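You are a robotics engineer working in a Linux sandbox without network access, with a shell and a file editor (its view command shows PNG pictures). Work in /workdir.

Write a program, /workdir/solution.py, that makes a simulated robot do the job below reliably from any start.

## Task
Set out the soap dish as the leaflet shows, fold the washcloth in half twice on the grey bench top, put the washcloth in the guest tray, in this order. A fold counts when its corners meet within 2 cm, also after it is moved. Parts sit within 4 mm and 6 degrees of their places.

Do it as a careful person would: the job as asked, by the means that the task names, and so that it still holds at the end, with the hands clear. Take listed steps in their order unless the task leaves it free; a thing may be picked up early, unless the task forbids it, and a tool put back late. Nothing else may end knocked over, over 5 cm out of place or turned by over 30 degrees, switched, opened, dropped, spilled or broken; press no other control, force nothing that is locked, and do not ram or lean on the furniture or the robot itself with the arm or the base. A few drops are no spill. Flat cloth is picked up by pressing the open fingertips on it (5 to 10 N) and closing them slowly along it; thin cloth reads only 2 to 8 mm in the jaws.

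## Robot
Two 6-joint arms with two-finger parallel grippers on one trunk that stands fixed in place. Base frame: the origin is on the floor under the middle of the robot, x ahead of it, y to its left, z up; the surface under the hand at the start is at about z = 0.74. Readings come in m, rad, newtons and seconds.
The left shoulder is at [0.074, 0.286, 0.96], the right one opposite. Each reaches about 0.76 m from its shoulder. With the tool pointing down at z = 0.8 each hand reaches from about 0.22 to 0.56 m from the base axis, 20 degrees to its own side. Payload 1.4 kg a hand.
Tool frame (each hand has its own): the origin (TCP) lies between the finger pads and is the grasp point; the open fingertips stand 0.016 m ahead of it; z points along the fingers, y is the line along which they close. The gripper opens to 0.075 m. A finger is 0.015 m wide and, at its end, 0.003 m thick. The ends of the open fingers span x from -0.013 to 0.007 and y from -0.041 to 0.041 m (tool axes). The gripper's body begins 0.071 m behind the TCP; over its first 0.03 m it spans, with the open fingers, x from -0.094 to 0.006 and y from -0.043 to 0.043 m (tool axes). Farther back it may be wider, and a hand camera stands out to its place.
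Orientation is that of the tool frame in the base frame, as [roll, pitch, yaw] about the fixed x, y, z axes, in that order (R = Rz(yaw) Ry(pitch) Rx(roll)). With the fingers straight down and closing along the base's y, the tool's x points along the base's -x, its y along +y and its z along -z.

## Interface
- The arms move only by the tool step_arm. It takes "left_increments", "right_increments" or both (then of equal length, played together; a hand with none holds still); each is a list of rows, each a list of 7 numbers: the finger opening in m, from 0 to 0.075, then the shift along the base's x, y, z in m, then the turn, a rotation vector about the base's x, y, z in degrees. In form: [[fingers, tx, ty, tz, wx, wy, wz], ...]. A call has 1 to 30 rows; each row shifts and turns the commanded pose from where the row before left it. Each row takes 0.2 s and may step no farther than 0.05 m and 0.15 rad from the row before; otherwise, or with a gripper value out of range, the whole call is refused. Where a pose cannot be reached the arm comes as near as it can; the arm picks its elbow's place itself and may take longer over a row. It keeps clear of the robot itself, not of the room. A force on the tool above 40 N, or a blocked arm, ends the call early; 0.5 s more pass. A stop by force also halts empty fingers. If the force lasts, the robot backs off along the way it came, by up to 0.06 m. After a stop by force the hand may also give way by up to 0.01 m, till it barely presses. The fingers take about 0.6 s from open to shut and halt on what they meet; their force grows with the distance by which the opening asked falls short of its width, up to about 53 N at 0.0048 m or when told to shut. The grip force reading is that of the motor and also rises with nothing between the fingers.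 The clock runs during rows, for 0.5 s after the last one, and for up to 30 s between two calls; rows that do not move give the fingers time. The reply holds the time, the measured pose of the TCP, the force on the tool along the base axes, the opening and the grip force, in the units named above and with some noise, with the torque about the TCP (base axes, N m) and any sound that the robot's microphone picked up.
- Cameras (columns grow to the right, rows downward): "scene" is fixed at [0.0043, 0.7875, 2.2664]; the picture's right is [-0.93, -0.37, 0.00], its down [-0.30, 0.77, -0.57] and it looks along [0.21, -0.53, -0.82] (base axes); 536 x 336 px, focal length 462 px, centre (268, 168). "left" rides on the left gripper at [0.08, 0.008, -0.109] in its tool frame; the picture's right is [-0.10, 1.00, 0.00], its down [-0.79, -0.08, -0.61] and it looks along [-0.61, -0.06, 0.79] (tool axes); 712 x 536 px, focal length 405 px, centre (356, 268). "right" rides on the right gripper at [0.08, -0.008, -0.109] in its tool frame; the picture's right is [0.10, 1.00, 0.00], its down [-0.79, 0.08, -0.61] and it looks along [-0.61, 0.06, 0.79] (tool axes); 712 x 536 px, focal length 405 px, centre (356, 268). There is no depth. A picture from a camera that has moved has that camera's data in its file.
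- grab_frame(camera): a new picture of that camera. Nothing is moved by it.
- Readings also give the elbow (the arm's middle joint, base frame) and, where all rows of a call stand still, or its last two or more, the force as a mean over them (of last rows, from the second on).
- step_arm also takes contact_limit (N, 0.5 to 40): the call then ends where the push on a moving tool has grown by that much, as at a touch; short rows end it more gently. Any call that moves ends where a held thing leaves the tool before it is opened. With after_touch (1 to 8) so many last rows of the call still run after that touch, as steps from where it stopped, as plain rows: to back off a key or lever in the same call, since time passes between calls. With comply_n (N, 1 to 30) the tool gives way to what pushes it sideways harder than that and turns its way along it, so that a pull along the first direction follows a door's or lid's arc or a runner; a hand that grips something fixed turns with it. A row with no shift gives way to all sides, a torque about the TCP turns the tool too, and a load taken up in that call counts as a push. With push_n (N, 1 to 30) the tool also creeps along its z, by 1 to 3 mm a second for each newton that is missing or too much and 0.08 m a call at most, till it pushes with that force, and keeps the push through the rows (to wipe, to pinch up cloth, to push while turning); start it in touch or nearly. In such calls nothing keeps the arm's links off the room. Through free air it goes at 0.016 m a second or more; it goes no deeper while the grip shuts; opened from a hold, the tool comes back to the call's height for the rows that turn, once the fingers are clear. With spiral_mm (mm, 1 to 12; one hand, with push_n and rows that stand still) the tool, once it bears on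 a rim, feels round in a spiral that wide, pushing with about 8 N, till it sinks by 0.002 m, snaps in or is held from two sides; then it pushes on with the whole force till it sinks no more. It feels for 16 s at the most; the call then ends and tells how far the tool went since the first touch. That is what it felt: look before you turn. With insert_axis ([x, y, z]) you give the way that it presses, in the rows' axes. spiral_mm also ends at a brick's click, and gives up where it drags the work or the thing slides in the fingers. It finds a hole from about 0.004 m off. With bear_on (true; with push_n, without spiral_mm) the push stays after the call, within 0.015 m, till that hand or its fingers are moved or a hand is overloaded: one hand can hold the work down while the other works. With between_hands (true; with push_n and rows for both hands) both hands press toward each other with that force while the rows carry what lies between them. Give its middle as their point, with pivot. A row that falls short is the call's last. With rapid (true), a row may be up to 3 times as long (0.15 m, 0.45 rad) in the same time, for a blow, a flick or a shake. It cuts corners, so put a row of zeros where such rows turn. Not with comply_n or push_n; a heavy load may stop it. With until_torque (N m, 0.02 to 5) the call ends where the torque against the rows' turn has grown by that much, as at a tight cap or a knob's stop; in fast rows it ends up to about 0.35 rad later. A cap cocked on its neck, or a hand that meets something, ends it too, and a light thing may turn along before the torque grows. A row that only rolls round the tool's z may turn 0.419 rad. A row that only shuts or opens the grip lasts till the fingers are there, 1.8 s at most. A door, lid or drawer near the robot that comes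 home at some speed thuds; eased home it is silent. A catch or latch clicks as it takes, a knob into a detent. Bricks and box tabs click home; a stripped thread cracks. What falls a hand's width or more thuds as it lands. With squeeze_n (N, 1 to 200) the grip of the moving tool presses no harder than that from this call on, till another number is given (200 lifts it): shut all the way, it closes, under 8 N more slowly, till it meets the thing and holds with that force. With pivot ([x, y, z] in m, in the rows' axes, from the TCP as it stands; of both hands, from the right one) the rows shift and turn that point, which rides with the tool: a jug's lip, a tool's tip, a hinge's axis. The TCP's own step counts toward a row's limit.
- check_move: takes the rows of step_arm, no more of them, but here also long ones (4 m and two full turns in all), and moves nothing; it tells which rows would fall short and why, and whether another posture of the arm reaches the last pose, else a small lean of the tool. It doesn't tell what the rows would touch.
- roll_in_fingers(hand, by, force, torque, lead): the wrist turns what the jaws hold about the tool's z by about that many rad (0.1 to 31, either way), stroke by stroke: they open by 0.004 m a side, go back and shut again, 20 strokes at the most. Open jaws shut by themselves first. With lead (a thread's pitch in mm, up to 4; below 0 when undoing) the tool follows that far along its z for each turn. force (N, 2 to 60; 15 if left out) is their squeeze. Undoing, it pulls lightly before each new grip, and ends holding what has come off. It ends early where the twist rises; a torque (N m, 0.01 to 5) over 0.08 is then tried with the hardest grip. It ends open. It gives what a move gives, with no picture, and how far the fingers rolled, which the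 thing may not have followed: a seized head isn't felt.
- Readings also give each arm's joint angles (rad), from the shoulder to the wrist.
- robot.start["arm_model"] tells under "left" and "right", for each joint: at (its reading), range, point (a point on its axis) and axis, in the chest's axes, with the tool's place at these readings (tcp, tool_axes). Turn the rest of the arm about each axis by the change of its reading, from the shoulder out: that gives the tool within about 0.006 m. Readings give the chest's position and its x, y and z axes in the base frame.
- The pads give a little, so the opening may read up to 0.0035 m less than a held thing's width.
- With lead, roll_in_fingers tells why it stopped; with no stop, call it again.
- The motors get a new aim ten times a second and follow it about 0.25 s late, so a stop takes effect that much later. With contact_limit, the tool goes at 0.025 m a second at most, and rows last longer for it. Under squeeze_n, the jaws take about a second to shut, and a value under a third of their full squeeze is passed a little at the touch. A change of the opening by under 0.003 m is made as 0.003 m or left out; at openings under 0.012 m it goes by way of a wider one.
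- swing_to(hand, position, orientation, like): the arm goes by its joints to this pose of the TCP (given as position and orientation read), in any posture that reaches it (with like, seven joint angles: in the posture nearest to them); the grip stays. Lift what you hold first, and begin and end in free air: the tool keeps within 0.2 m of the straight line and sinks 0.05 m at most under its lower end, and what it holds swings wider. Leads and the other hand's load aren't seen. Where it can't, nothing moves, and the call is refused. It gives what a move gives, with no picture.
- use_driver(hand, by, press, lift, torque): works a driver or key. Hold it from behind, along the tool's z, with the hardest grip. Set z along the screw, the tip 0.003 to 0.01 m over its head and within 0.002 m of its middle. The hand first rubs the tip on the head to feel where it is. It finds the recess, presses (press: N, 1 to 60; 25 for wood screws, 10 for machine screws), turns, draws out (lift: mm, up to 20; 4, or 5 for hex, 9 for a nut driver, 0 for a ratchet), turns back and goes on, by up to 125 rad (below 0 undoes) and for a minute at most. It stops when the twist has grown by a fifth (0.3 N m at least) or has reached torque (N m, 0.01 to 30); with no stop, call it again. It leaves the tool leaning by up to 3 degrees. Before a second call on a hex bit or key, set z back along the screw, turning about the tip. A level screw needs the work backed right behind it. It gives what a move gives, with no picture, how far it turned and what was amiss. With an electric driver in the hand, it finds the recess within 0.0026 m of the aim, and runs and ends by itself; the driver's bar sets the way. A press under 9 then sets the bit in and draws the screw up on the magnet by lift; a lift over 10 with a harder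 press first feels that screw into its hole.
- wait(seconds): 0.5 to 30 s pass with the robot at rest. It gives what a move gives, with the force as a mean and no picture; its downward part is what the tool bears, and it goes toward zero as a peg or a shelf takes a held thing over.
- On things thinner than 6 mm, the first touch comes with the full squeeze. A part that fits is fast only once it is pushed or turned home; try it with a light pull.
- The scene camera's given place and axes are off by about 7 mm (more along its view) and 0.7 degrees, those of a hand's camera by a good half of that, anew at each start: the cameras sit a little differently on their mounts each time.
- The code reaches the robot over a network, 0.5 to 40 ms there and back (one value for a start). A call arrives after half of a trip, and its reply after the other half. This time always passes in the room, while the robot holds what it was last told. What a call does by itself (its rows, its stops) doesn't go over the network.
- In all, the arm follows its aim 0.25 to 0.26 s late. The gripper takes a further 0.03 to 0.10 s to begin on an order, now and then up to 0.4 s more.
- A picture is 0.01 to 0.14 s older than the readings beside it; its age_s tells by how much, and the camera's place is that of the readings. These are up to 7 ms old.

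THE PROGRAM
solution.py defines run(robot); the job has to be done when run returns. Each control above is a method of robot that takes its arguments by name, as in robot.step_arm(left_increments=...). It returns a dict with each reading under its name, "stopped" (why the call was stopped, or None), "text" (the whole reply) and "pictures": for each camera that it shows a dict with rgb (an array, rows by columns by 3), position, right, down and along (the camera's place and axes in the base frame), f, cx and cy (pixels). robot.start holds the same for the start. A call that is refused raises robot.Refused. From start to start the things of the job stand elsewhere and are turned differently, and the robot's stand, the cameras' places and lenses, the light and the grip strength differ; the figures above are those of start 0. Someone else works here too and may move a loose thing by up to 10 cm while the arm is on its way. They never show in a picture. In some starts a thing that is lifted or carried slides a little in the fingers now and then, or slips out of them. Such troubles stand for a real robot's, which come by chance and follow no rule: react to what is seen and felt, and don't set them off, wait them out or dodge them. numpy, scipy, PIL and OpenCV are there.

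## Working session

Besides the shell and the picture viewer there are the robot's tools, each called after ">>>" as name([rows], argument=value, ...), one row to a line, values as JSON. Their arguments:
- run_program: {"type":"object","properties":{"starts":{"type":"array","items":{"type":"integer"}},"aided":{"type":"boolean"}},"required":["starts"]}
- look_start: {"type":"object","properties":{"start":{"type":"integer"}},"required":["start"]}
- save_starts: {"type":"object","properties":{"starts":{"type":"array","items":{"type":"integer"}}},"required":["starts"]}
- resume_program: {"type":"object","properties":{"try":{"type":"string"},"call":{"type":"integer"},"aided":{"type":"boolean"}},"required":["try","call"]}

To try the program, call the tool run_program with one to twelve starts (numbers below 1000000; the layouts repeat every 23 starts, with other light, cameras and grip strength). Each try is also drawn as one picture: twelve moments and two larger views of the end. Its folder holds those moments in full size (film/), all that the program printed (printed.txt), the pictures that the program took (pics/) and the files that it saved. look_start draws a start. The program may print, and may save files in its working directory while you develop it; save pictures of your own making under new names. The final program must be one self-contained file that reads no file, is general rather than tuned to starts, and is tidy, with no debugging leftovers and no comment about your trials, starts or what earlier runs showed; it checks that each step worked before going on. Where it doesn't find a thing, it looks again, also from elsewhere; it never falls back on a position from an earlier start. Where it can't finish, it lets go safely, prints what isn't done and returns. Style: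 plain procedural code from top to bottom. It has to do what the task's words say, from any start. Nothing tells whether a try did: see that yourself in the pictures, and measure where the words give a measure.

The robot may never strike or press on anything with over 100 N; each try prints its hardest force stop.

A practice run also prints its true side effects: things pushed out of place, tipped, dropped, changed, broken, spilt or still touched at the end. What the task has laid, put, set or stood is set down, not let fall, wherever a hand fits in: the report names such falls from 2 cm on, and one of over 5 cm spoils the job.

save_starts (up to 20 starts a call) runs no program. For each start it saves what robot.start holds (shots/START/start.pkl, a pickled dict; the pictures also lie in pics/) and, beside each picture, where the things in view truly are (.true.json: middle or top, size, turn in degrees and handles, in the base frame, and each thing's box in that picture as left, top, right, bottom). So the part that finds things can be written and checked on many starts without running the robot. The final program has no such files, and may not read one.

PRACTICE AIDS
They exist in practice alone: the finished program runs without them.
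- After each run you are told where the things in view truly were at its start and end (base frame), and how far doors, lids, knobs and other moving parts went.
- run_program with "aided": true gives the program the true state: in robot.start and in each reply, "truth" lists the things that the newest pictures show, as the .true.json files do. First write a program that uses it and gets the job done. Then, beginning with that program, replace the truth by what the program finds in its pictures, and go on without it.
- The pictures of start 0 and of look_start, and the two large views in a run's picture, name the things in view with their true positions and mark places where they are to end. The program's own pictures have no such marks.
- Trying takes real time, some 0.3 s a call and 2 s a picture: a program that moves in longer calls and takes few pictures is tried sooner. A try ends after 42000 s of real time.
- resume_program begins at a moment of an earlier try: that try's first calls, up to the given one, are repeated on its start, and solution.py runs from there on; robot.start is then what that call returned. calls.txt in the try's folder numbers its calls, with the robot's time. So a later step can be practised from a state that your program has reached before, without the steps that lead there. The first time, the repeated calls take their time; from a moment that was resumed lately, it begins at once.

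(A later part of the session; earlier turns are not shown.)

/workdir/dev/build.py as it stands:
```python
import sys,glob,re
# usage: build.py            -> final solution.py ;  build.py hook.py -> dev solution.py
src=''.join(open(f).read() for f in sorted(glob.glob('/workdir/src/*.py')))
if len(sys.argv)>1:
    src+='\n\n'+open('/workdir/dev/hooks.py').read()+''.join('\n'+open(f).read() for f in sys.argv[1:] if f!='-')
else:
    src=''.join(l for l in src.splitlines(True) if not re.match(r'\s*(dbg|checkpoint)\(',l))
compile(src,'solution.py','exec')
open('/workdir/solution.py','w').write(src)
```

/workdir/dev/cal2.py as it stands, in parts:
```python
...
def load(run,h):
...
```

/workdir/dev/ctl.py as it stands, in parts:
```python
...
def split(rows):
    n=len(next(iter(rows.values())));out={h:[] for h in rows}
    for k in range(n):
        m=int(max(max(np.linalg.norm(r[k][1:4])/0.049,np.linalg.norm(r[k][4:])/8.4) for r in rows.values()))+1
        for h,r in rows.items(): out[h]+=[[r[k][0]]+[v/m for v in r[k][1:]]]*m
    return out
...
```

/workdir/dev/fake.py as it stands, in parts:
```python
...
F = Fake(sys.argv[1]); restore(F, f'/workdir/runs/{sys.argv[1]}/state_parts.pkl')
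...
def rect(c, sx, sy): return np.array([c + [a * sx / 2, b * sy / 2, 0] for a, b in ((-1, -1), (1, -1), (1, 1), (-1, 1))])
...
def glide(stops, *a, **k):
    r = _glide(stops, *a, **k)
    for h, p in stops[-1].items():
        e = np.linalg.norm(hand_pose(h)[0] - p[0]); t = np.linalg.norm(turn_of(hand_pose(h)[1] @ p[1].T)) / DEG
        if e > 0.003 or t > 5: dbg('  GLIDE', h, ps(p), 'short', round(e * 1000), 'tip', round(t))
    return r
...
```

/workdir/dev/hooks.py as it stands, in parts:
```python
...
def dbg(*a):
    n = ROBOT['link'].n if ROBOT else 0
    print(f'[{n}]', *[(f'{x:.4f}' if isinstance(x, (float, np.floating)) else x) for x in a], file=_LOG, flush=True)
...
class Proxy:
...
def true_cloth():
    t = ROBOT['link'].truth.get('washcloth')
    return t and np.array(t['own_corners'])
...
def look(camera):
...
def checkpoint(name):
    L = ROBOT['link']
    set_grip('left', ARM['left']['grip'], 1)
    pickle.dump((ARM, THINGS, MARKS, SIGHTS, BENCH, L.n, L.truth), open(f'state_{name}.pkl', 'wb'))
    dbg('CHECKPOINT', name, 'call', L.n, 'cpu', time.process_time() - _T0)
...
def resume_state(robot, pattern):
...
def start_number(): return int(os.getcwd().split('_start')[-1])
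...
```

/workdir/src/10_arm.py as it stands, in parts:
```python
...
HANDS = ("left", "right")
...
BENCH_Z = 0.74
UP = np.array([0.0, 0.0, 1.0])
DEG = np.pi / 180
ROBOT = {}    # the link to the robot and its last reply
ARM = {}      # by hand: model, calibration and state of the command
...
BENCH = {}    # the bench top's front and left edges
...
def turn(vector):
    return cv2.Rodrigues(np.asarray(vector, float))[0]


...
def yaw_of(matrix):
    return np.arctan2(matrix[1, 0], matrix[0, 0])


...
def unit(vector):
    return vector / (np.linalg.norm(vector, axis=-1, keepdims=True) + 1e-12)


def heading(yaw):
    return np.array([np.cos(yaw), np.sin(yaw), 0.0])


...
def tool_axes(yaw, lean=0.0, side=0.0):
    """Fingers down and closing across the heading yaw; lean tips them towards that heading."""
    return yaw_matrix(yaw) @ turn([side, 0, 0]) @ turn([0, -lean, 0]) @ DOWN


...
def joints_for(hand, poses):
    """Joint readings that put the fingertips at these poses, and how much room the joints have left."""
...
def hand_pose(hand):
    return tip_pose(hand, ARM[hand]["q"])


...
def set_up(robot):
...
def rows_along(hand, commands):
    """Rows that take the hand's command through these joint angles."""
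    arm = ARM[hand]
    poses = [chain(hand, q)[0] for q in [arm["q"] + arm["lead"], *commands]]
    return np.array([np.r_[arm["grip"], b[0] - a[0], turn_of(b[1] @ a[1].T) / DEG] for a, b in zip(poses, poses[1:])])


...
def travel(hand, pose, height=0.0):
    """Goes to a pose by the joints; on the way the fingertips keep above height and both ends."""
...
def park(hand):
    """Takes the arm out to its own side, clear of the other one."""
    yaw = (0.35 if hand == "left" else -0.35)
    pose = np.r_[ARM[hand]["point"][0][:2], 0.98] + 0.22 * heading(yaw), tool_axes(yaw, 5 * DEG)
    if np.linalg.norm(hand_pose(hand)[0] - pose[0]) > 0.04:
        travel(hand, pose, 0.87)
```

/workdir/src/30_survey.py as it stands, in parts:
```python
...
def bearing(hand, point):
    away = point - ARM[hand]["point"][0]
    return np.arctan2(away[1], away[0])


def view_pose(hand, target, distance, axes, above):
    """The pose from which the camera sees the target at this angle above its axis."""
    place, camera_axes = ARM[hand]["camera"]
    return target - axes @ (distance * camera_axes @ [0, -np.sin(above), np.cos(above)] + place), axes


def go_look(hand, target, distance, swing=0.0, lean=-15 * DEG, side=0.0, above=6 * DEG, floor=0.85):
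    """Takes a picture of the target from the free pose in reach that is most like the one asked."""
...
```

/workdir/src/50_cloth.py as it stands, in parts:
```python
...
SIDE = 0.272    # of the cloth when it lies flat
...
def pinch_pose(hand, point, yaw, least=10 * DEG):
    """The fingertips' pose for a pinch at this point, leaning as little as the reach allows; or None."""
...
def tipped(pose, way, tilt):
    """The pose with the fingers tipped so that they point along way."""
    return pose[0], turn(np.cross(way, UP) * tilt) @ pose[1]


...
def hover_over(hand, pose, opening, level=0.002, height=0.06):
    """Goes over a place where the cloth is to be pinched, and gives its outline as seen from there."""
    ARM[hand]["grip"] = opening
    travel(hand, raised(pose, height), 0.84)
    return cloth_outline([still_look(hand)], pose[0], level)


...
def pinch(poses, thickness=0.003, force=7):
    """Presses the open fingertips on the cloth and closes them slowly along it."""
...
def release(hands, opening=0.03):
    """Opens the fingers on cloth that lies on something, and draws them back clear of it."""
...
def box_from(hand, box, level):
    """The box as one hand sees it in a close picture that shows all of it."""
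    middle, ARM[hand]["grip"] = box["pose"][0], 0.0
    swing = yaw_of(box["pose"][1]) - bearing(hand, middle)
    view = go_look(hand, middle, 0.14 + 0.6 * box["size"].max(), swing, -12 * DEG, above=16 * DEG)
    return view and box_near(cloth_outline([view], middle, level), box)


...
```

View /workdir/view/m.png

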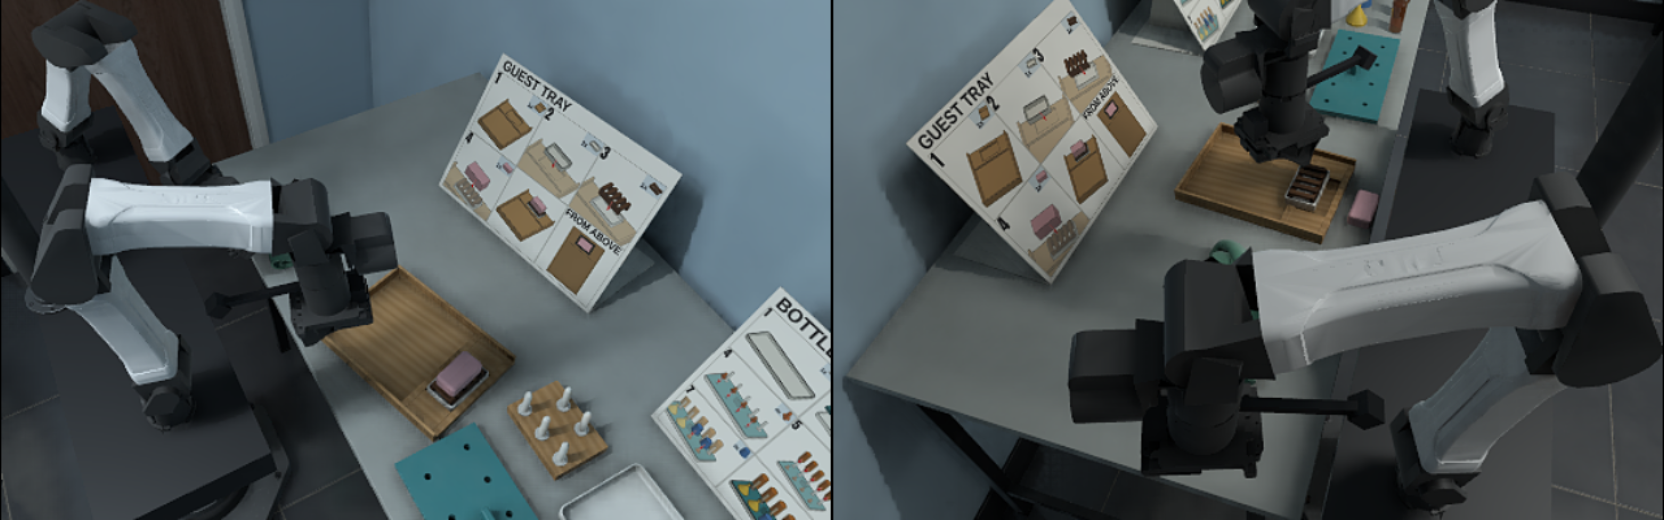

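```bash
cd /workdir && cat > dev/e10.py <<'E'
import re
def probe(paths):
    rows = {h + '_increments': rows_along(h, joints_for(h, p)[0]).tolist() for h, p in paths.items()}
    try: return ROBOT['link'].check_move(**rows)['text']
    except Exception as e: return 'REFUSED ' + str(e)[:80]
def bad(t, vals):
    if t.startswith('REFUSED'): return t
    m = [(int(a), b) for a, b in re.findall(r'\(row (\d+): ([^;]*);', t)]
    if not m: return '  ok '
    n, why = min(m)
    return f"{vals[n - 1]:.3f}" + ('b' if 'body' in why else 'a' if 'other' in why else why[:20])
def run(robot):
    set_up(Proxy(robot))
    park('left'); park('right')
    zs = np.arange(0.84, 0.60, -0.01)
    for y in (0.1, -0.04):
        for ry, lean in ((-21, 10), (-21, 0), (23, 10), (23, 0), (90, 10)):
            dbg('body y', y, 'h', ry, 'lean', lean, [bad(probe({'right': [(np.array([x, y, z]), tool_axes(ry * DEG, lean * DEG)) for z in zs]}), zs) for x in (0.2, 0.23, 0.26, 0.29, 0.32, 0.36)])
    if start_number() != 15: return
    ds = np.arange(0.24, 0.05, -0.01)
    for c in ((0.42, 0.03), (0.42, 0.16)):
        for th in (90, 70, 55, 125):
            out = []
            for ll, lr in ((20, 20), (30, 30), (38, 38), (45, 45)):
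                w = heading(th * DEG); cc = np.r_[c, 0.75]
                P = {'left': [(cc + d / 2 * w, tool_axes(th * DEG + np.pi, ll * DEG)) for d in ds], 'right': [(cc - d / 2 * w, tool_axes(th * DEG, lr * DEG)) for d in ds]}
                t = probe(P)
                out.append((bad(t, ds), [round(float(joints_for(h, [P[h][14]])[1][0]), 2) for h in HANDS]))
            dbg('pair', c, th, out)
    dbg(t)
E
python3 dev/build.py dev/e10.py
```

```text
(no output)
```

>>> run_program(starts=[15,16,3], aided=true)

```text
start 15: the program ran to its end; ended at 7 s after 94 calls; force stops 0; side effects: none; picture: runs/019_start15/film.png
truly, at the start (base frame, m): guest tray middle [0.509, -0.336, 0.753], turned 106.0 degrees; soap dish middle [0.381, 0.151, 0.749], turned -165.0 degrees; slatted soap rest middle [0.695, 0.081, 0.751], turned 3.0 degrees; soap bar middle [0.51, 0.141, 0.753], turned -103.0 degrees; washcloth middle [0.409, -0.04, 0.758], its own corners [[0.441, -0.038, 0.743], [0.488, -0.137, 0.743], [0.267, -0.045, 0.746], [0.412, 0.103, 0.744]], 43% lying open; grey bench top top [0.585, -0.5, 0.74], turned -90.0 degrees; guest tray top [0.547, -0.325, 0.745], turned 106.0 degrees; long peg middle [0.505, -0.567, 0.783], turned -90.0 degrees
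truly, at the end (base frame, m): guest tray middle [0.509, -0.336, 0.753], turned 106.0 degrees; soap dish middle [0.381, 0.151, 0.749], turned -165.0 degrees; soap bar middle [0.51, 0.141, 0.753], turned -103.0 degrees; washcloth middle [0.409, -0.04, 0.758], its own corners [[0.441, -0.038, 0.743], [0.488, -0.137, 0.743], [0.267, -0.045, 0.746], [0.412, 0.103, 0.744]], 43% lying open; grey bench top top [0.585, -0.5, 0.74], turned -90.0 degrees; guest tray top [0.547, -0.325, 0.745], turned 106.0 degrees; long peg middle [0.505, -0.567, 0.783], turned -90.0 degrees; long peg middle [0.505, -0.615, 0.783], turned -90.0 degrees; peg deck middle [0.35, -0.695, 0.762], turned -90.0 degrees; long peg middle [0.565, -0.591, 0.783], turned -90.0 degrees; long peg middle [0.505, -0.663, 0.783], turned -90.0 degrees; long peg block middle [0.535, -0.615, 0.75], turned -90.0 degrees

start 16: the program ran to its end; ended at 9 s after 62 calls; force stops 0; side effects: none; picture: runs/019_start16/film.png
truly, at the start (base frame, m): guest tray middle [0.402, -0.207, 0.753], turned 176.0 degrees; soap dish middle [0.301, 0.261, 0.749], turned 16.0 degrees; slatted soap rest middle [0.525, 0.216, 0.751], turned 83.0 degrees; soap bar middle [0.485, 0.053, 0.753], turned 4.0 degrees; washcloth middle [0.359, 0.06, 0.758], its own corners [[0.391, 0.062, 0.743], [0.438, -0.037, 0.743], [0.217, 0.055, 0.746], [0.362, 0.204, 0.744]], 43% lying open; grey bench top top [0.535, -0.4, 0.74], turned -90.0 degrees; guest tray top [0.405, -0.168, 0.745], turned 176.0 degrees; long peg middle [0.455, -0.467, 0.783], turned -90.0 degrees
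truly, at the end (base frame, m): guest tray middle [0.402, -0.207, 0.753], turned 176.0 degrees; soap dish middle [0.301, 0.261, 0.749], turned 16.0 degrees; slatted soap rest middle [0.525, 0.216, 0.751], turned 83.0 degrees; soap bar middle [0.485, 0.053, 0.753], turned 4.0 degrees; washcloth middle [0.359, 0.06, 0.758], its own corners [[0.391, 0.062, 0.743], [0.438, -0.037, 0.743], [0.217, 0.055, 0.746], [0.362, 0.204, 0.744]], 43% lying open; grey bench top top [0.535, -0.4, 0.74], turned -90.0 degrees; guest tray top [0.405, -0.168, 0.745], turned 176.0 degrees; long peg middle [0.455, -0.467, 0.783], turned -90.0 degrees; long peg middle [0.455, -0.515, 0.783], turned -90.0 degrees; peg deck middle [0.3, -0.595, 0.762], turned -90.0 degrees; long peg middle [0.515, -0.491, 0.783], turned -90.0 degrees; long peg block middle [0.485, -0.515, 0.75], turned -90.0 degrees; long peg middle [0.515, -0.539, 0.783], turned -90.0 degrees

start 3: the program ran to its end; ended at 7 s after 62 calls; force stops 0; side effects: none; picture: runs/019_start3/film.png
truly, at the start (base frame, m): guest tray middle [0.457, -0.316, 0.753], turned -164.0 degrees; soap dish middle [0.338, 0.227, 0.749], turned -88.0 degrees; slatted soap rest middle [0.631, 0.085, 0.751], turned 18.0 degrees; soap bar middle [0.445, 0.214, 0.753], turned 98.0 degrees; washcloth middle [0.459, 0.01, 0.758], its own corners [[0.491, 0.012, 0.743], [0.538, -0.087, 0.743], [0.317, 0.005, 0.746], [0.462, 0.153, 0.744]], 43% lying open; grey bench top top [0.635, -0.45, 0.74], turned -90.0 degrees; guest tray top [0.446, -0.278, 0.745], turned -164.0 degrees
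truly, at the end (base frame, m): guest tray middle [0.457, -0.316, 0.753], turned -164.0 degrees; soap dish middle [0.338, 0.227, 0.749], turned -88.0 degrees; slatted soap rest middle [0.631, 0.085, 0.751], turned 18.0 degrees; soap bar middle [0.445, 0.214, 0.753], turned 98.0 degrees; washcloth middle [0.459, 0.01, 0.758], its own corners [[0.491, 0.012, 0.743], [0.538, -0.087, 0.743], [0.317, 0.005, 0.746], [0.462, 0.153, 0.744]], 43% lying open; grey bench top top [0.635, -0.45, 0.74], turned -90.0 degrees; guest tray top [0.446, -0.278, 0.745], turned -164.0 degrees; peg deck middle [0.4, -0.645, 0.762], turned -90.0 degrees; long peg middle [0.555, -0.517, 0.783], turned -90.0 degrees; long peg middle [0.555, -0.565, 0.783], turned -90.0 degrees; long peg middle [0.555, -0.613, 0.783], turned -90.0 degrees; long peg middle [0.615, -0.541, 0.783], turned -90.0 degrees; long peg block middle [0.585, -0.565, 0.75], turned -90.0 degrees
```

```bash
cd /workdir && for s in 15 16 3; do echo == $s; tr -d "'" < runs/019_start$s/dbg.txt | cut -c1-330; done
```

```text
== 15
[8] body y 0.1000 h -21 lean 10 [0.790b, 0.750b, 0.750b,   ok ,   ok ,   ok ]
[14] body y 0.1000 h -21 lean 0 [0.730b, 0.730b, 0.710b,   ok ,   ok ,   ok ]
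[20] body y 0.1000 h 23 lean 10 [0.800b, 0.750b, 0.750b,   ok ,   ok ,   ok ]
[26] body y 0.1000 h 23 lean 0 [0.730b, 0.730b,   ok ,   ok ,   ok ,   ok ]
[32] body y 0.1000 h 90 lean 10 [0.840b,   ok ,   ok ,   ok ,   ok ,   ok ]
[38] body y -0.0400 h -21 lean 10 [0.790b, 0.750b, 0.750b,   ok ,   ok ,   ok ]
[44] body y -0.0400 h -21 lean 0 [0.730b, 0.730b, 0.720b,   ok ,   ok ,   ok ]
[50] body y -0.0400 h 23 lean 10 [0.800b, 0.750b, 0.750b,   ok ,   ok ,   ok ]
[56] body y -0.0400 h 23 lean 0 [0.730b, 0.730b,   ok ,   ok ,   ok ,   ok ]
[62] body y -0.0400 h 90 lean 10 [0.840b,   ok ,   ok ,   ok ,   ok ,   ok ]
[66] pair (0.42, 0.03) 90 [(  ok , [0.99, 0.94]), (  ok , [0.96, 1.08]), (  ok , [0.9, 0.95]), (  ok , [0.78, 0.83])]
[70] pair (0.42, 0.03) 70 [(0.080a, [0.61, 1.11]), (  ok , [0.54, 1.13]), (  ok , [0.47, 0.98]), (  ok , [0.41, 0.87])]
[74] pair (0.42, 0.03) 55 [(  ok , [0.33, 1.17]), (  ok , [0.24, 1.05]), (  ok , [0.16, 0.89]), (  ok , [0.07, 0.76])]
[78] pair (0.42, 0.03) 125 [(  ok , [1.09, 0.45]), (  ok , [0.88, 0.37]), (  ok , [0.74, 0.3]), (  ok , [0.62, 0.22])]
[82] pair (0.42, 0.16) 90 [(0.080a, [0.66, 0.3]), (  ok , [0.58, 0.63]), (  ok , [0.51, 0.82]), (  ok , [0.43, 0.95])]
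[86] pair (0.42, 0.16) 70 [(  ok , [0.29, 0.5]), (  ok , [0.19, 0.84]), (  ok , [0.09, 1.05]), (  ok , [-0.01, 1.2])]
[90] pair (0.42, 0.16) 55 [(  ok , [0.03, 0.55]), (  ok , [-0.08, 0.9]), (  ok , [-0.17, 1.11]), (  ok , [-0.27, 1.21])]
[94] pair (0.42, 0.16) 125 [(  ok , [0.85, -0.31]), (  ok , [0.7, -0.31]), (  ok , [0.59, -0.31]), (  ok , [0.51, -0.31])]
[94] every row is in reach
== 16
[8] body y 0.1000 h -21 lean 10 [0.800b, 0.750b, 0.750b,   ok ,   ok ,   ok ]
[14] body y 0.1000 h -21 lean 0 [0.730b, 0.730b, 0.720b,   ok ,   ok ,   ok ]
[20] body y 0.1000 h 23 lean 10 [0.800b, 0.750b, 0.750b,   ok ,   ok ,   ok ]
[26] body y 0.1000 h 23 lean 0 [0.730b, 0.730b,   ok ,   ok ,   ok ,   ok ]
[32] body y 0.1000 h 90 lean 10 [0.840b,   ok ,   ok ,   ok ,   ok ,   ok ]
[38] body y -0.0400 h -21 lean 10 [0.800b, 0.750b, 0.750b,   ok ,   ok ,   ok ]
[44] body y -0.0400 h -21 lean 0 [0.730b, 0.730b, 0.720b,   ok ,   ok ,   ok ]
[50] body y -0.0400 h 23 lean 10 [0.800b, 0.750b, 0.750b,   ok ,   ok ,   ok ]
[56] body y -0.0400 h 23 lean 0 [0.730b, 0.730b,   ok ,   ok ,   ok ,   ok ]
[62] body y -0.0400 h 90 lean 10 [0.840b,   ok ,   ok ,   ok ,   ok ,   ok ]
== 3
[8] body y 0.1000 h -21 lean 10 [0.790b, 0.750b, 0.750b,   ok ,   ok ,   ok ]
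[14] body y 0.1000 h -21 lean 0 [0.730b, 0.730b, 0.710b,   ok ,   ok ,   ok ]
[20] body y 0.1000 h 23 lean 10 [0.790b, 0.750b, 0.750b,   ok ,   ok ,   ok ]
[26] body y 0.1000 h 23 lean 0 [0.730b, 0.730b,   ok ,   ok ,   ok ,   ok ]
[32] body y 0.1000 h 90 lean 10 [0.840b,   ok ,   ok ,   ok ,   ok ,   ok ]
[38] body y -0.0400 h -21 lean 10 [0.790b, 0.750b, 0.750b,   ok ,   ok ,   ok ]
[44] body y -0.0400 h -21 lean 0 [0.730b, 0.730b, 0.710b,   ok ,   ok ,   ok ]
[50] body y -0.0400 h 23 lean 10 [0.790b, 0.750b, 0.750b,   ok ,   ok ,   ok ]
[56] body y -0.0400 h 23 lean 0 [0.730b, 0.730b,   ok ,   ok ,   ok ,   ok ]
[62] body y -0.0400 h 90 lean 10 [0.840b,   ok ,   ok ,   ok ,   ok ,   ok ]
```

```bash
cd /workdir && python3 - <<'E'
s=open('dev/e10.py').read()
s=s[:s.index('def run(robot)')]+'''def run(robot):
    set_up(Proxy(robot))
    park('left'); park('right')
    ds = np.arange(0.24, 0.05, -0.01)
    for c, ths in (((0.42, 0.03), (90, 70, 55, 125, 145)), ((0.40, 0.12), (90, 60))):
        for th in ths:
            for lr in (20, 30, 38):
                w = heading(th * DEG); r = np.r_[c, 0.84] - 0.05 * w
                travel('right', (r, tool_axes(th * DEG, lr * DEG)), 0.86); r = hand_pose('right')[0]
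                out = [bad(probe({'left': [(r + d * w, tool_axes(th * DEG + np.pi, ll * DEG)) for d in ds]}), ds) for ll in (10, 20, 30, 38)]
                out2 = [bad(probe({'left': [(r + d * w, tool_axes(th * DEG, ll * DEG)) for d in ds]}), ds) for ll in (-10, -25)] if th < 80 else ''
                dbg('pair', c, th, 'right lean', lr, out, out2)
'''
open('dev/e10.py','w').write(s)
E
python3 dev/build.py dev/e10.py
```

```text
(no output)
```

>>> run_program(starts=[5], aided=true)

```text
start 5: the program ran to its end; ended at 74 s after 127 calls; force stops 0; side effects: none; picture: runs/020_start5/film.png
truly, at the start (base frame, m): guest tray middle [0.485, -0.169, 0.753], turned 78.0 degrees; soap dish middle [0.313, 0.321, 0.749], turned 120.0 degrees; slatted soap rest middle [0.621, 0.17, 0.751], turned -43.0 degrees; soap bar middle [0.466, 0.338, 0.753], turned -29.0 degrees; washcloth middle [0.409, 0.11, 0.758], its own corners [[0.441, 0.112, 0.743], [0.488, 0.013, 0.743], [0.267, 0.105, 0.746], [0.412, 0.254, 0.744]], 43% lying open; grey bench top top [0.585, -0.35, 0.74], turned -90.0 degrees; guest tray top [0.523, -0.177, 0.745], turned 78.0 degrees
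truly, at the end (base frame, m): guest tray middle [0.482, -0.173, 0.753], turned 79.0 degrees; soap dish middle [0.313, 0.321, 0.749], turned 120.0 degrees; slatted soap rest middle [0.621, 0.17, 0.751], turned -43.0 degrees; soap bar middle [0.466, 0.338, 0.753], turned -29.0 degrees; washcloth middle [0.406, 0.109, 0.757], its own corners [[0.442, 0.112, 0.743], [0.483, -0.002, 0.743], [0.267, 0.105, 0.746], [0.412, 0.254, 0.744]], 45% lying open; grey bench top top [0.585, -0.35, 0.74], turned -90.0 degrees; guest tray top [0.52, -0.18, 0.745], turned 79.0 degrees; guest tray leaflet middle [0.793, -0.044, 0.873], turned -90.0 degrees
```

```bash
cd /workdir && tr -d "'" < runs/020_start5/dbg.txt | cut -c1-200
```

```text
[7] pair (0.42, 0.03) 90 right lean 20 [0.120a, 0.090a, 0.060a,   ok ] 
[12] pair (0.42, 0.03) 90 right lean 30 [0.090a, 0.060a,   ok ,   ok ] 
[17] pair (0.42, 0.03) 90 right lean 38 [0.070a,   ok ,   ok ,   ok ] 
[24] pair (0.42, 0.03) 70 right lean 20 [0.100a, 0.070a,   ok ,   ok ] [0.080a, 0.060a]
[31] pair (0.42, 0.03) 70 right lean 30 [0.070a,   ok ,   ok ,   ok ] [  ok ,   ok ]
[38] pair (0.42, 0.03) 70 right lean 38 [  ok ,   ok ,   ok ,   ok ] [  ok ,   ok ]
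[45] pair (0.42, 0.03) 55 right lean 20 [0.110a, 0.080a,   ok ,   ok ] [0.090a, 0.080a]
[52] pair (0.42, 0.03) 55 right lean 30 [0.080a,   ok ,   ok ,   ok ] [  ok ,   ok ]
[59] pair (0.42, 0.03) 55 right lean 38 [  ok ,   ok ,   ok ,   ok ] [  ok ,   ok ]
[64] pair (0.42, 0.03) 125 right lean 20 [0.110a, 0.080a,   ok ,   ok ] 
[69] pair (0.42, 0.03) 125 right lean 30 [0.080a,   ok ,   ok ,   ok ] 
[74] pair (0.42, 0.03) 125 right lean 38 [0.060a,   ok ,   ok ,   ok ] 
[79] pair (0.42, 0.03) 145 right lean 20 [0.120a, 0.090a, 0.240b, 0.240b] 
[84] pair (0.42, 0.03) 145 right lean 30 [0.090a, 0.240b, 0.240b, 0.240b] 
[85] STOP None [right hand out of reach, approached as far as the arm can: row 14 (row 14: joint 4, 6 at its end (1 is at the shoulder); short by 0.01 m and 0.035 rad), "right joints allow a turn abou
[86] STOP None [right hand out of reach, approached as far as the arm can: row 11 (row 11: joint 4, 6 at its end (1 is at the shoulder); short by 0.016 m and 0.035 rad), "right joints allow a turn abo
[87] STOP None [right hand out of reach, approached as far as the arm can: row 10 (row 10: joint 4, 6 at its end (1 is at the shoulder); short by 0.006 m and 0.017 rad), "right joints allow a turn abo
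[91] pair (0.42, 0.03) 145 right lean 38 [0.070a, 0.230b, 0.240b, 0.240b] 
[96] pair (0.4, 0.12) 90 right lean 20 [0.120a, 0.090a,   ok ,   ok ] 
[101] pair (0.4, 0.12) 90 right lean 30 [0.080a,   ok ,   ok ,   ok ] 
[106] pair (0.4, 0.12) 90 right lean 38 [0.060a,   ok ,   ok ,   ok ] 
[113] pair (0.4, 0.12) 60 right lean 20 [0.110a, 0.080a,   ok ,   ok ] [0.100a, 0.090a]
[120] pair (0.4, 0.12) 60 right lean 30 [0.080a,   ok ,   ok ,   ok ] [  ok ,   ok ]
[127] pair (0.4, 0.12) 60 right lean 38 [  ok ,   ok ,   ok ,   ok ] [  ok ,   ok ]
```

```bash
cd /workdir
cat > dev/x11.py <<'E'
def rel_log(tag):
    look('scene'); c = true_cloth() * 1000; c[:, 2] -= 740; m = c.mean(0) * [1, 1, 0]
    g = max(np.linalg.norm(c[i] - c[j]) for i in range(4) for j in range(i)); t = ROBOT['link'].truth['washcloth']
    line = f"{tag}: max {g:.0f} at {m[:2].round().astype(int).tolist()} {(c - m).round().astype(int).tolist()} open {t['lies_open']} top {(t['top_z'] - BENCH_Z) * 1000:.0f} w {[round(ARM[h]['width'] * 1000, 1) for h in HANDS]}"
    dbg('REL', line); print(line); return g
def watch(hand, point, yaw):
    ARM[hand]['grip'] = 0.0
    travel(hand, view_pose(hand, point, 0.3, tool_axes(yaw, 25 * DEG), 12 * DEG), 0.86)
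def top_pictures(middle, yaw=0.0):
    for hand in HANDS:
        ARM[hand]['grip'] = 0.0
        go_look(hand, middle, 0.24, yaw - bearing(hand, middle), -12 * DEG, above=18 * DEG, floor=0.82)
def tent_comb(box, inset, opening, force=7, tilt=30, roll=0, height=0.045):
    seen = box_from('left', box, 0.006); middle, axes = seen['pose']
    point = seen['corners'][[1, 2]].mean(0) - inset * axes[:, 0]
    pose = pinch_pose('left', point, yaw_of(axes))
    hover_over('left', pose, opening, 0.006)
    pinch({'left': pose}, 0.006, force); look('left'); rel_log('pinched')
    rolled = turn([0, -roll * DEG, 0]) @ pose[1]
    glide([{'left': (point + 0.17 * UP, rolled)}], rest=3); rel_log('lifted'); look('left')
    x, edge = 0.42, BENCH['left']
    def at(y, z, t=0, r=0): return {'left': tipped((np.array([x, y, BENCH_Z + z]), turn([0, -r * DEG, 0]) @ tool_axes(0, 10 * DEG)), Y, t * DEG)}
    glide([at(edge + 0.07, 0.17, 0, roll), at(edge + 0.07, height + 0.02, 0, roll)], 0.03)
    glide([at(edge, height, tilt / 2, roll / 2), at(edge - 0.14, height - 0.01, tilt), at(edge - 0.19, 0.02, tilt)], 0.015)
    rel_log('draped'); look('left')
    release(['left']); rel_log('quarter')
    return np.array([x - 0.068 + inset, edge - 0.13, BENCH_Z])
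def flip_one(box, inset, opening, out=0.005, force=7, tilt=40):
    seen = box_from('right', box, 0.006); middle, axes = seen['pose']; c = seen['corners']
    along = axes[:, 1]; start = c[1] + inset * unit(c[0] - c[1]); end = c[2] + inset * unit(c[3] - c[2])
    pose = pinch_pose('right', start + (opening / 2 - out) * along, yaw_of(axes))
    hover_over('right', pose, opening, 0.006)
    pinch({'right': pose}, 0.005, force); look('right'); rel_log('pinched')
    s0 = opening - out; mid = (start + end) / 2; r = SIDE / 2 - s0
    stops = [{'right': tipped((mid + a * r * along + z * r * UP, pose[1]), -along, t * tilt * DEG)} for a, z, t in ((-0.95, 0.35, 0), (-0.5, 0.72, 0), (0, 0.85, 0.3), (0.5, 0.68, 0.7), (0.85, 0.38, 1))]
    glide(stops[:3], 0.015); look('right'); rel_log('over')
    glide(stops[3:] + [{'right': tipped((end - s0 * along + 0.018 * UP, pose[1]), -along, tilt * DEG)}], 0.012); look('right'); rel_log('down')
    release(['right']); rel_log('quarter')
    return (middle + c[[2, 3]].mean(0)) / 2
E
cat > dev/e11.py <<'E'
def run(robot):
    resume_state(robot, '018_start*/state_half.pkl')
    k = int(os.getcwd().split('/')[-1][:3]) - FIRST
    c = true_cloth(); m = np.r_[c.mean(0)[:2] - [0.068, 0], BENCH_Z]
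    box = {'pose': (m, np.eye(3)), 'size': np.array([0.14, 0.28])}
    f, *a = PLAN[k]; print(f.__name__, a)
    m = f(box, *a)
    top_pictures(m); checkpoint('quarter')
FIRST = 21
PLAN = [(tent_comb, 0.028, 0.07), (tent_comb, 0.048, 0.07), (flip_one, 0.045, 0.04)]
E
python3 dev/build.py dev/x11.py dev/e11.py && python3 - <<'E'
import pickle
for s in (3,9,10,11,18):
    a=pickle.load(open(f'/workdir/runs/018_start{s}/state_half.pkl','rb')); print(s,a[5],a[4]['front'],a[4]['left'])
E
cat > /tmp/stmt.py <<'E'
F.poly = rect(np.array([0.39, 0.02, 0.74]), 0.138, 0.275); box = {'pose': (np.array([0.39, 0.02, 0.74]), np.eye(3)), 'size': np.array([0.14, 0.28])}
top_pictures(tent_comb(box, 0.028, 0.07)); top_pictures(flip_one(box, 0.045, 0.04))
E
python3 dev/fake.py 018_start3 "exec(open('/tmp/stmt.py').read())" | tail -1; grep GLIDE /tmp/fake_start0/dbg.txt
```

```text
3 352 0.2859999999999999 0.30000000000000016
9 517 0.2759999999999999 0.40000000000000024
10 370 0.2839999999999999 0.30000000000000016
11 445 0.2779999999999999 0.2500000000000001
18 875 0.2759999999999999 0.30600000000000016
time 95.00000000000004 calls 337
[324]   GLIDE right (0.4120 0.1203 0.7580 | -173.5) short 0 tip 44
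```

```bash
cd /workdir && python3 - <<'E'
s=open('dev/x11.py').read()
i=s.index('def flip_one')
s=s[:i]+s[i:].replace("'right'","'left'")
open('dev/x11.py','w').write(s)
E
python3 dev/build.py dev/x11.py dev/e11.py; python3 dev/fake.py 018_start3 "exec(open('/tmp/stmt.py').read())" | tail -1; grep GLIDE /tmp/fake_start0/dbg.txt
```

```text
time 95.90000000000002 calls 338
```

>>> resume_program(try="018_start3", call=352, aided=true)

```text
start 3: the program ran to its end; ended at 635 s after 34 calls; force stops 0; side effects: none; picture: runs/021_start3/film.png
truly, at the start (base frame, m): guest tray middle [0.457, -0.316, 0.753], turned -164.0 degrees; soap dish middle [0.338, 0.227, 0.749], turned -88.0 degrees; slatted soap rest middle [0.631, 0.085, 0.751], turned 18.0 degrees; soap bar middle [0.445, 0.214, 0.753], turned 98.0 degrees; washcloth middle [0.459, 0.01, 0.758], its own corners [[0.491, 0.012, 0.743], [0.538, -0.087, 0.743], [0.317, 0.005, 0.746], [0.462, 0.153, 0.744]], 43% lying open; grey bench top top [0.635, -0.45, 0.74], turned -90.0 degrees; guest tray top [0.446, -0.278, 0.745], turned -164.0 degrees
truly, at the end (base frame, m): guest tray middle [0.459, -0.322, 0.753], turned -163.0 degrees; soap dish middle [0.488, -0.418, 0.754], turned -163.0 degrees; slatted soap rest middle [0.487, -0.417, 0.76], turned 17.0 degrees; soap bar middle [0.488, -0.419, 0.784], turned 17.0 degrees; washcloth middle [0.398, 0.157, 0.753], its own corners [[0.484, 0.203, 0.743], [0.472, 0.198, 0.743], [0.47, 0.204, 0.748], [0.451, 0.223, 0.751]], 27% lying open; grey bench top top [0.635, -0.45, 0.74], turned -90.0 degrees; guest tray top [0.448, -0.284, 0.745], turned -163.0 degrees
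tent_comb [0.028, 0.07]
pinched: max 213 at [470, 23] [[2, 102, 5], [4, -105, 9], [0, -104, 3], [-5, 108, 3]] open 0.42 top 35 w [8.6, 0.0]
lifted: max 56 at [469, 13] [[15, 2, 65], [0, -23, 57], [3, -6, 54], [-19, 28, 43]] open 0.13 top 188 w [8.5, 0.0]
draped: max 41 at [470, 206] [[16, -5, 3], [2, -9, 3], [0, -2, 8], [-18, 17, 11]] open 0.24 top 47 w [8.1, 0.0]
quarter: max 39 at [469, 207] [[15, -4, 3], [3, -9, 3], [1, -3, 8], [-18, 16, 11]] open 0.27 top 37 w [30.2, 0.0]
```

>>> resume_program(try="018_start3", call=352, aided=true)

```text
start 3: the program ran to its end; ended at 632 s after 34 calls; force stops 0; side effects: none; picture: runs/022_start3/film.png
truly, at the start (base frame, m): guest tray middle [0.457, -0.316, 0.753], turned -164.0 degrees; soap dish middle [0.338, 0.227, 0.749], turned -88.0 degrees; slatted soap rest middle [0.631, 0.085, 0.751], turned 18.0 degrees; soap bar middle [0.445, 0.214, 0.753], turned 98.0 degrees; washcloth middle [0.459, 0.01, 0.758], its own corners [[0.491, 0.012, 0.743], [0.538, -0.087, 0.743], [0.317, 0.005, 0.746], [0.462, 0.153, 0.744]], 43% lying open; grey bench top top [0.635, -0.45, 0.74], turned -90.0 degrees; guest tray top [0.446, -0.278, 0.745], turned -164.0 degrees
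truly, at the end (base frame, m): guest tray middle [0.459, -0.322, 0.753], turned -163.0 degrees; soap dish middle [0.488, -0.418, 0.754], turned -163.0 degrees; slatted soap rest middle [0.487, -0.417, 0.76], turned 17.0 degrees; soap bar middle [0.488, -0.419, 0.784], turned 17.0 degrees; washcloth middle [0.405, 0.151, 0.753], its own corners [[0.482, 0.209, 0.748], [0.477, 0.198, 0.743], [0.472, 0.208, 0.748], [0.457, 0.227, 0.75]], 27% lying open; grey bench top top [0.635, -0.45, 0.74], turned -90.0 degrees; guest tray top [0.448, -0.284, 0.745], turned -163.0 degrees
tent_comb [0.048, 0.07]
pinched: max 224 at [458, 24] [[2, 108, 5], [4, -111, 9], [0, -109, 3], [-6, 113, 3]] open 0.4 top 40 w [8.7, 0.0]
lifted: max 53 at [458, 26] [[12, 9, 65], [10, -19, 58], [2, -7, 51], [-24, 18, 38]] open 0.12 top 194 w [8.6, 0.0]
draped: max 35 at [472, 210] [[10, -1, 8], [5, -12, 3], [0, -2, 8], [-15, 16, 9]] open 0.25 top 47 w [8.3, 0.0]
quarter: max 36 at [472, 210] [[10, -2, 8], [5, -12, 3], [0, -2, 8], [-15, 16, 10]] open 0.27 top 35 w [30.3, 0.0]
```

>>> resume_program(try="018_start3", call=352, aided=true)

```text
start 3: the program ran to its end; ended at 627 s after 32 calls; force stops 0; side effects: none; picture: runs/023_start3/film.png
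truly, at the start (base frame, m): guest tray middle [0.457, -0.316, 0.753], turned -164.0 degrees; soap dish middle [0.338, 0.227, 0.749], turned -88.0 degrees; slatted soap rest middle [0.631, 0.085, 0.751], turned 18.0 degrees; soap bar middle [0.445, 0.214, 0.753], turned 98.0 degrees; washcloth middle [0.459, 0.01, 0.758], its own corners [[0.491, 0.012, 0.743], [0.538, -0.087, 0.743], [0.317, 0.005, 0.746], [0.462, 0.153, 0.744]], 43% lying open; grey bench top top [0.635, -0.45, 0.74], turned -90.0 degrees; guest tray top [0.446, -0.278, 0.745], turned -164.0 degrees
truly, at the end (base frame, m): guest tray middle [0.459, -0.322, 0.753], turned -163.0 degrees; soap dish middle [0.488, -0.418, 0.754], turned -163.0 degrees; slatted soap rest middle [0.487, -0.417, 0.76], turned 17.0 degrees; soap bar middle [0.488, -0.419, 0.784], turned 17.0 degrees; washcloth middle [0.388, 0.094, 0.753], its own corners [[0.456, 0.166, 0.747], [0.444, 0.169, 0.76], [0.441, 0.141, 0.76], [0.448, 0.171, 0.743]], 27% lying open; grey bench top top [0.635, -0.45, 0.74], turned -90.0 degrees; guest tray top [0.448, -0.284, 0.745], turned -163.0 degrees
flip_one [0.045, 0.04]
pinched: max 269 at [450, 28] [[6, 124, 6], [-2, -140, 12], [-2, -114, 9], [-1, 130, 3]] open 0.48 top 27 w [6.6, 0.0]
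over: max 164 at [448, 91] [[8, 61, 6], [-2, -72, 92], [-7, -56, 76], [1, 66, 3]] open 0.31 top 100 w [4.8, 0.0]
down: max 56 at [448, 143] [[10, 17, 7], [-4, -21, 38], [-9, -18, 18], [2, 22, 3]] open 0.27 top 55 w [4.6, 0.0]
quarter: max 35 at [447, 162] [[9, 4, 7], [-3, 7, 20], [-6, -21, 20], [1, 9, 3]] open 0.27 top 44 w [29.6, 0.0]
```

```bash
cd /workdir/dev && for r in 021 022 023; do python3 -c "
import pickle; print([(v['n'],v['camera'][0]) for v in pickle.load(open('/workdir/runs/${r}_start3/views.pkl','rb'))[1]])"; done
```

```text
[(356, 'l'), (359, 'l'), (367, 'l'), (368, 's'), (370, 's'), (371, 'l'), (374, 's'), (375, 'l'), (378, 's'), (381, 'l'), (385, 'r')]
[(356, 'l'), (359, 'l'), (367, 'l'), (368, 's'), (370, 's'), (371, 'l'), (374, 's'), (375, 'l'), (378, 's'), (381, 'l'), (385, 'r')]
[(356, 'l'), (359, 'l'), (366, 'l'), (367, 's'), (369, 'l'), (370, 's'), (372, 'l'), (373, 's'), (376, 's'), (379, 'l'), (383, 'r')]
```

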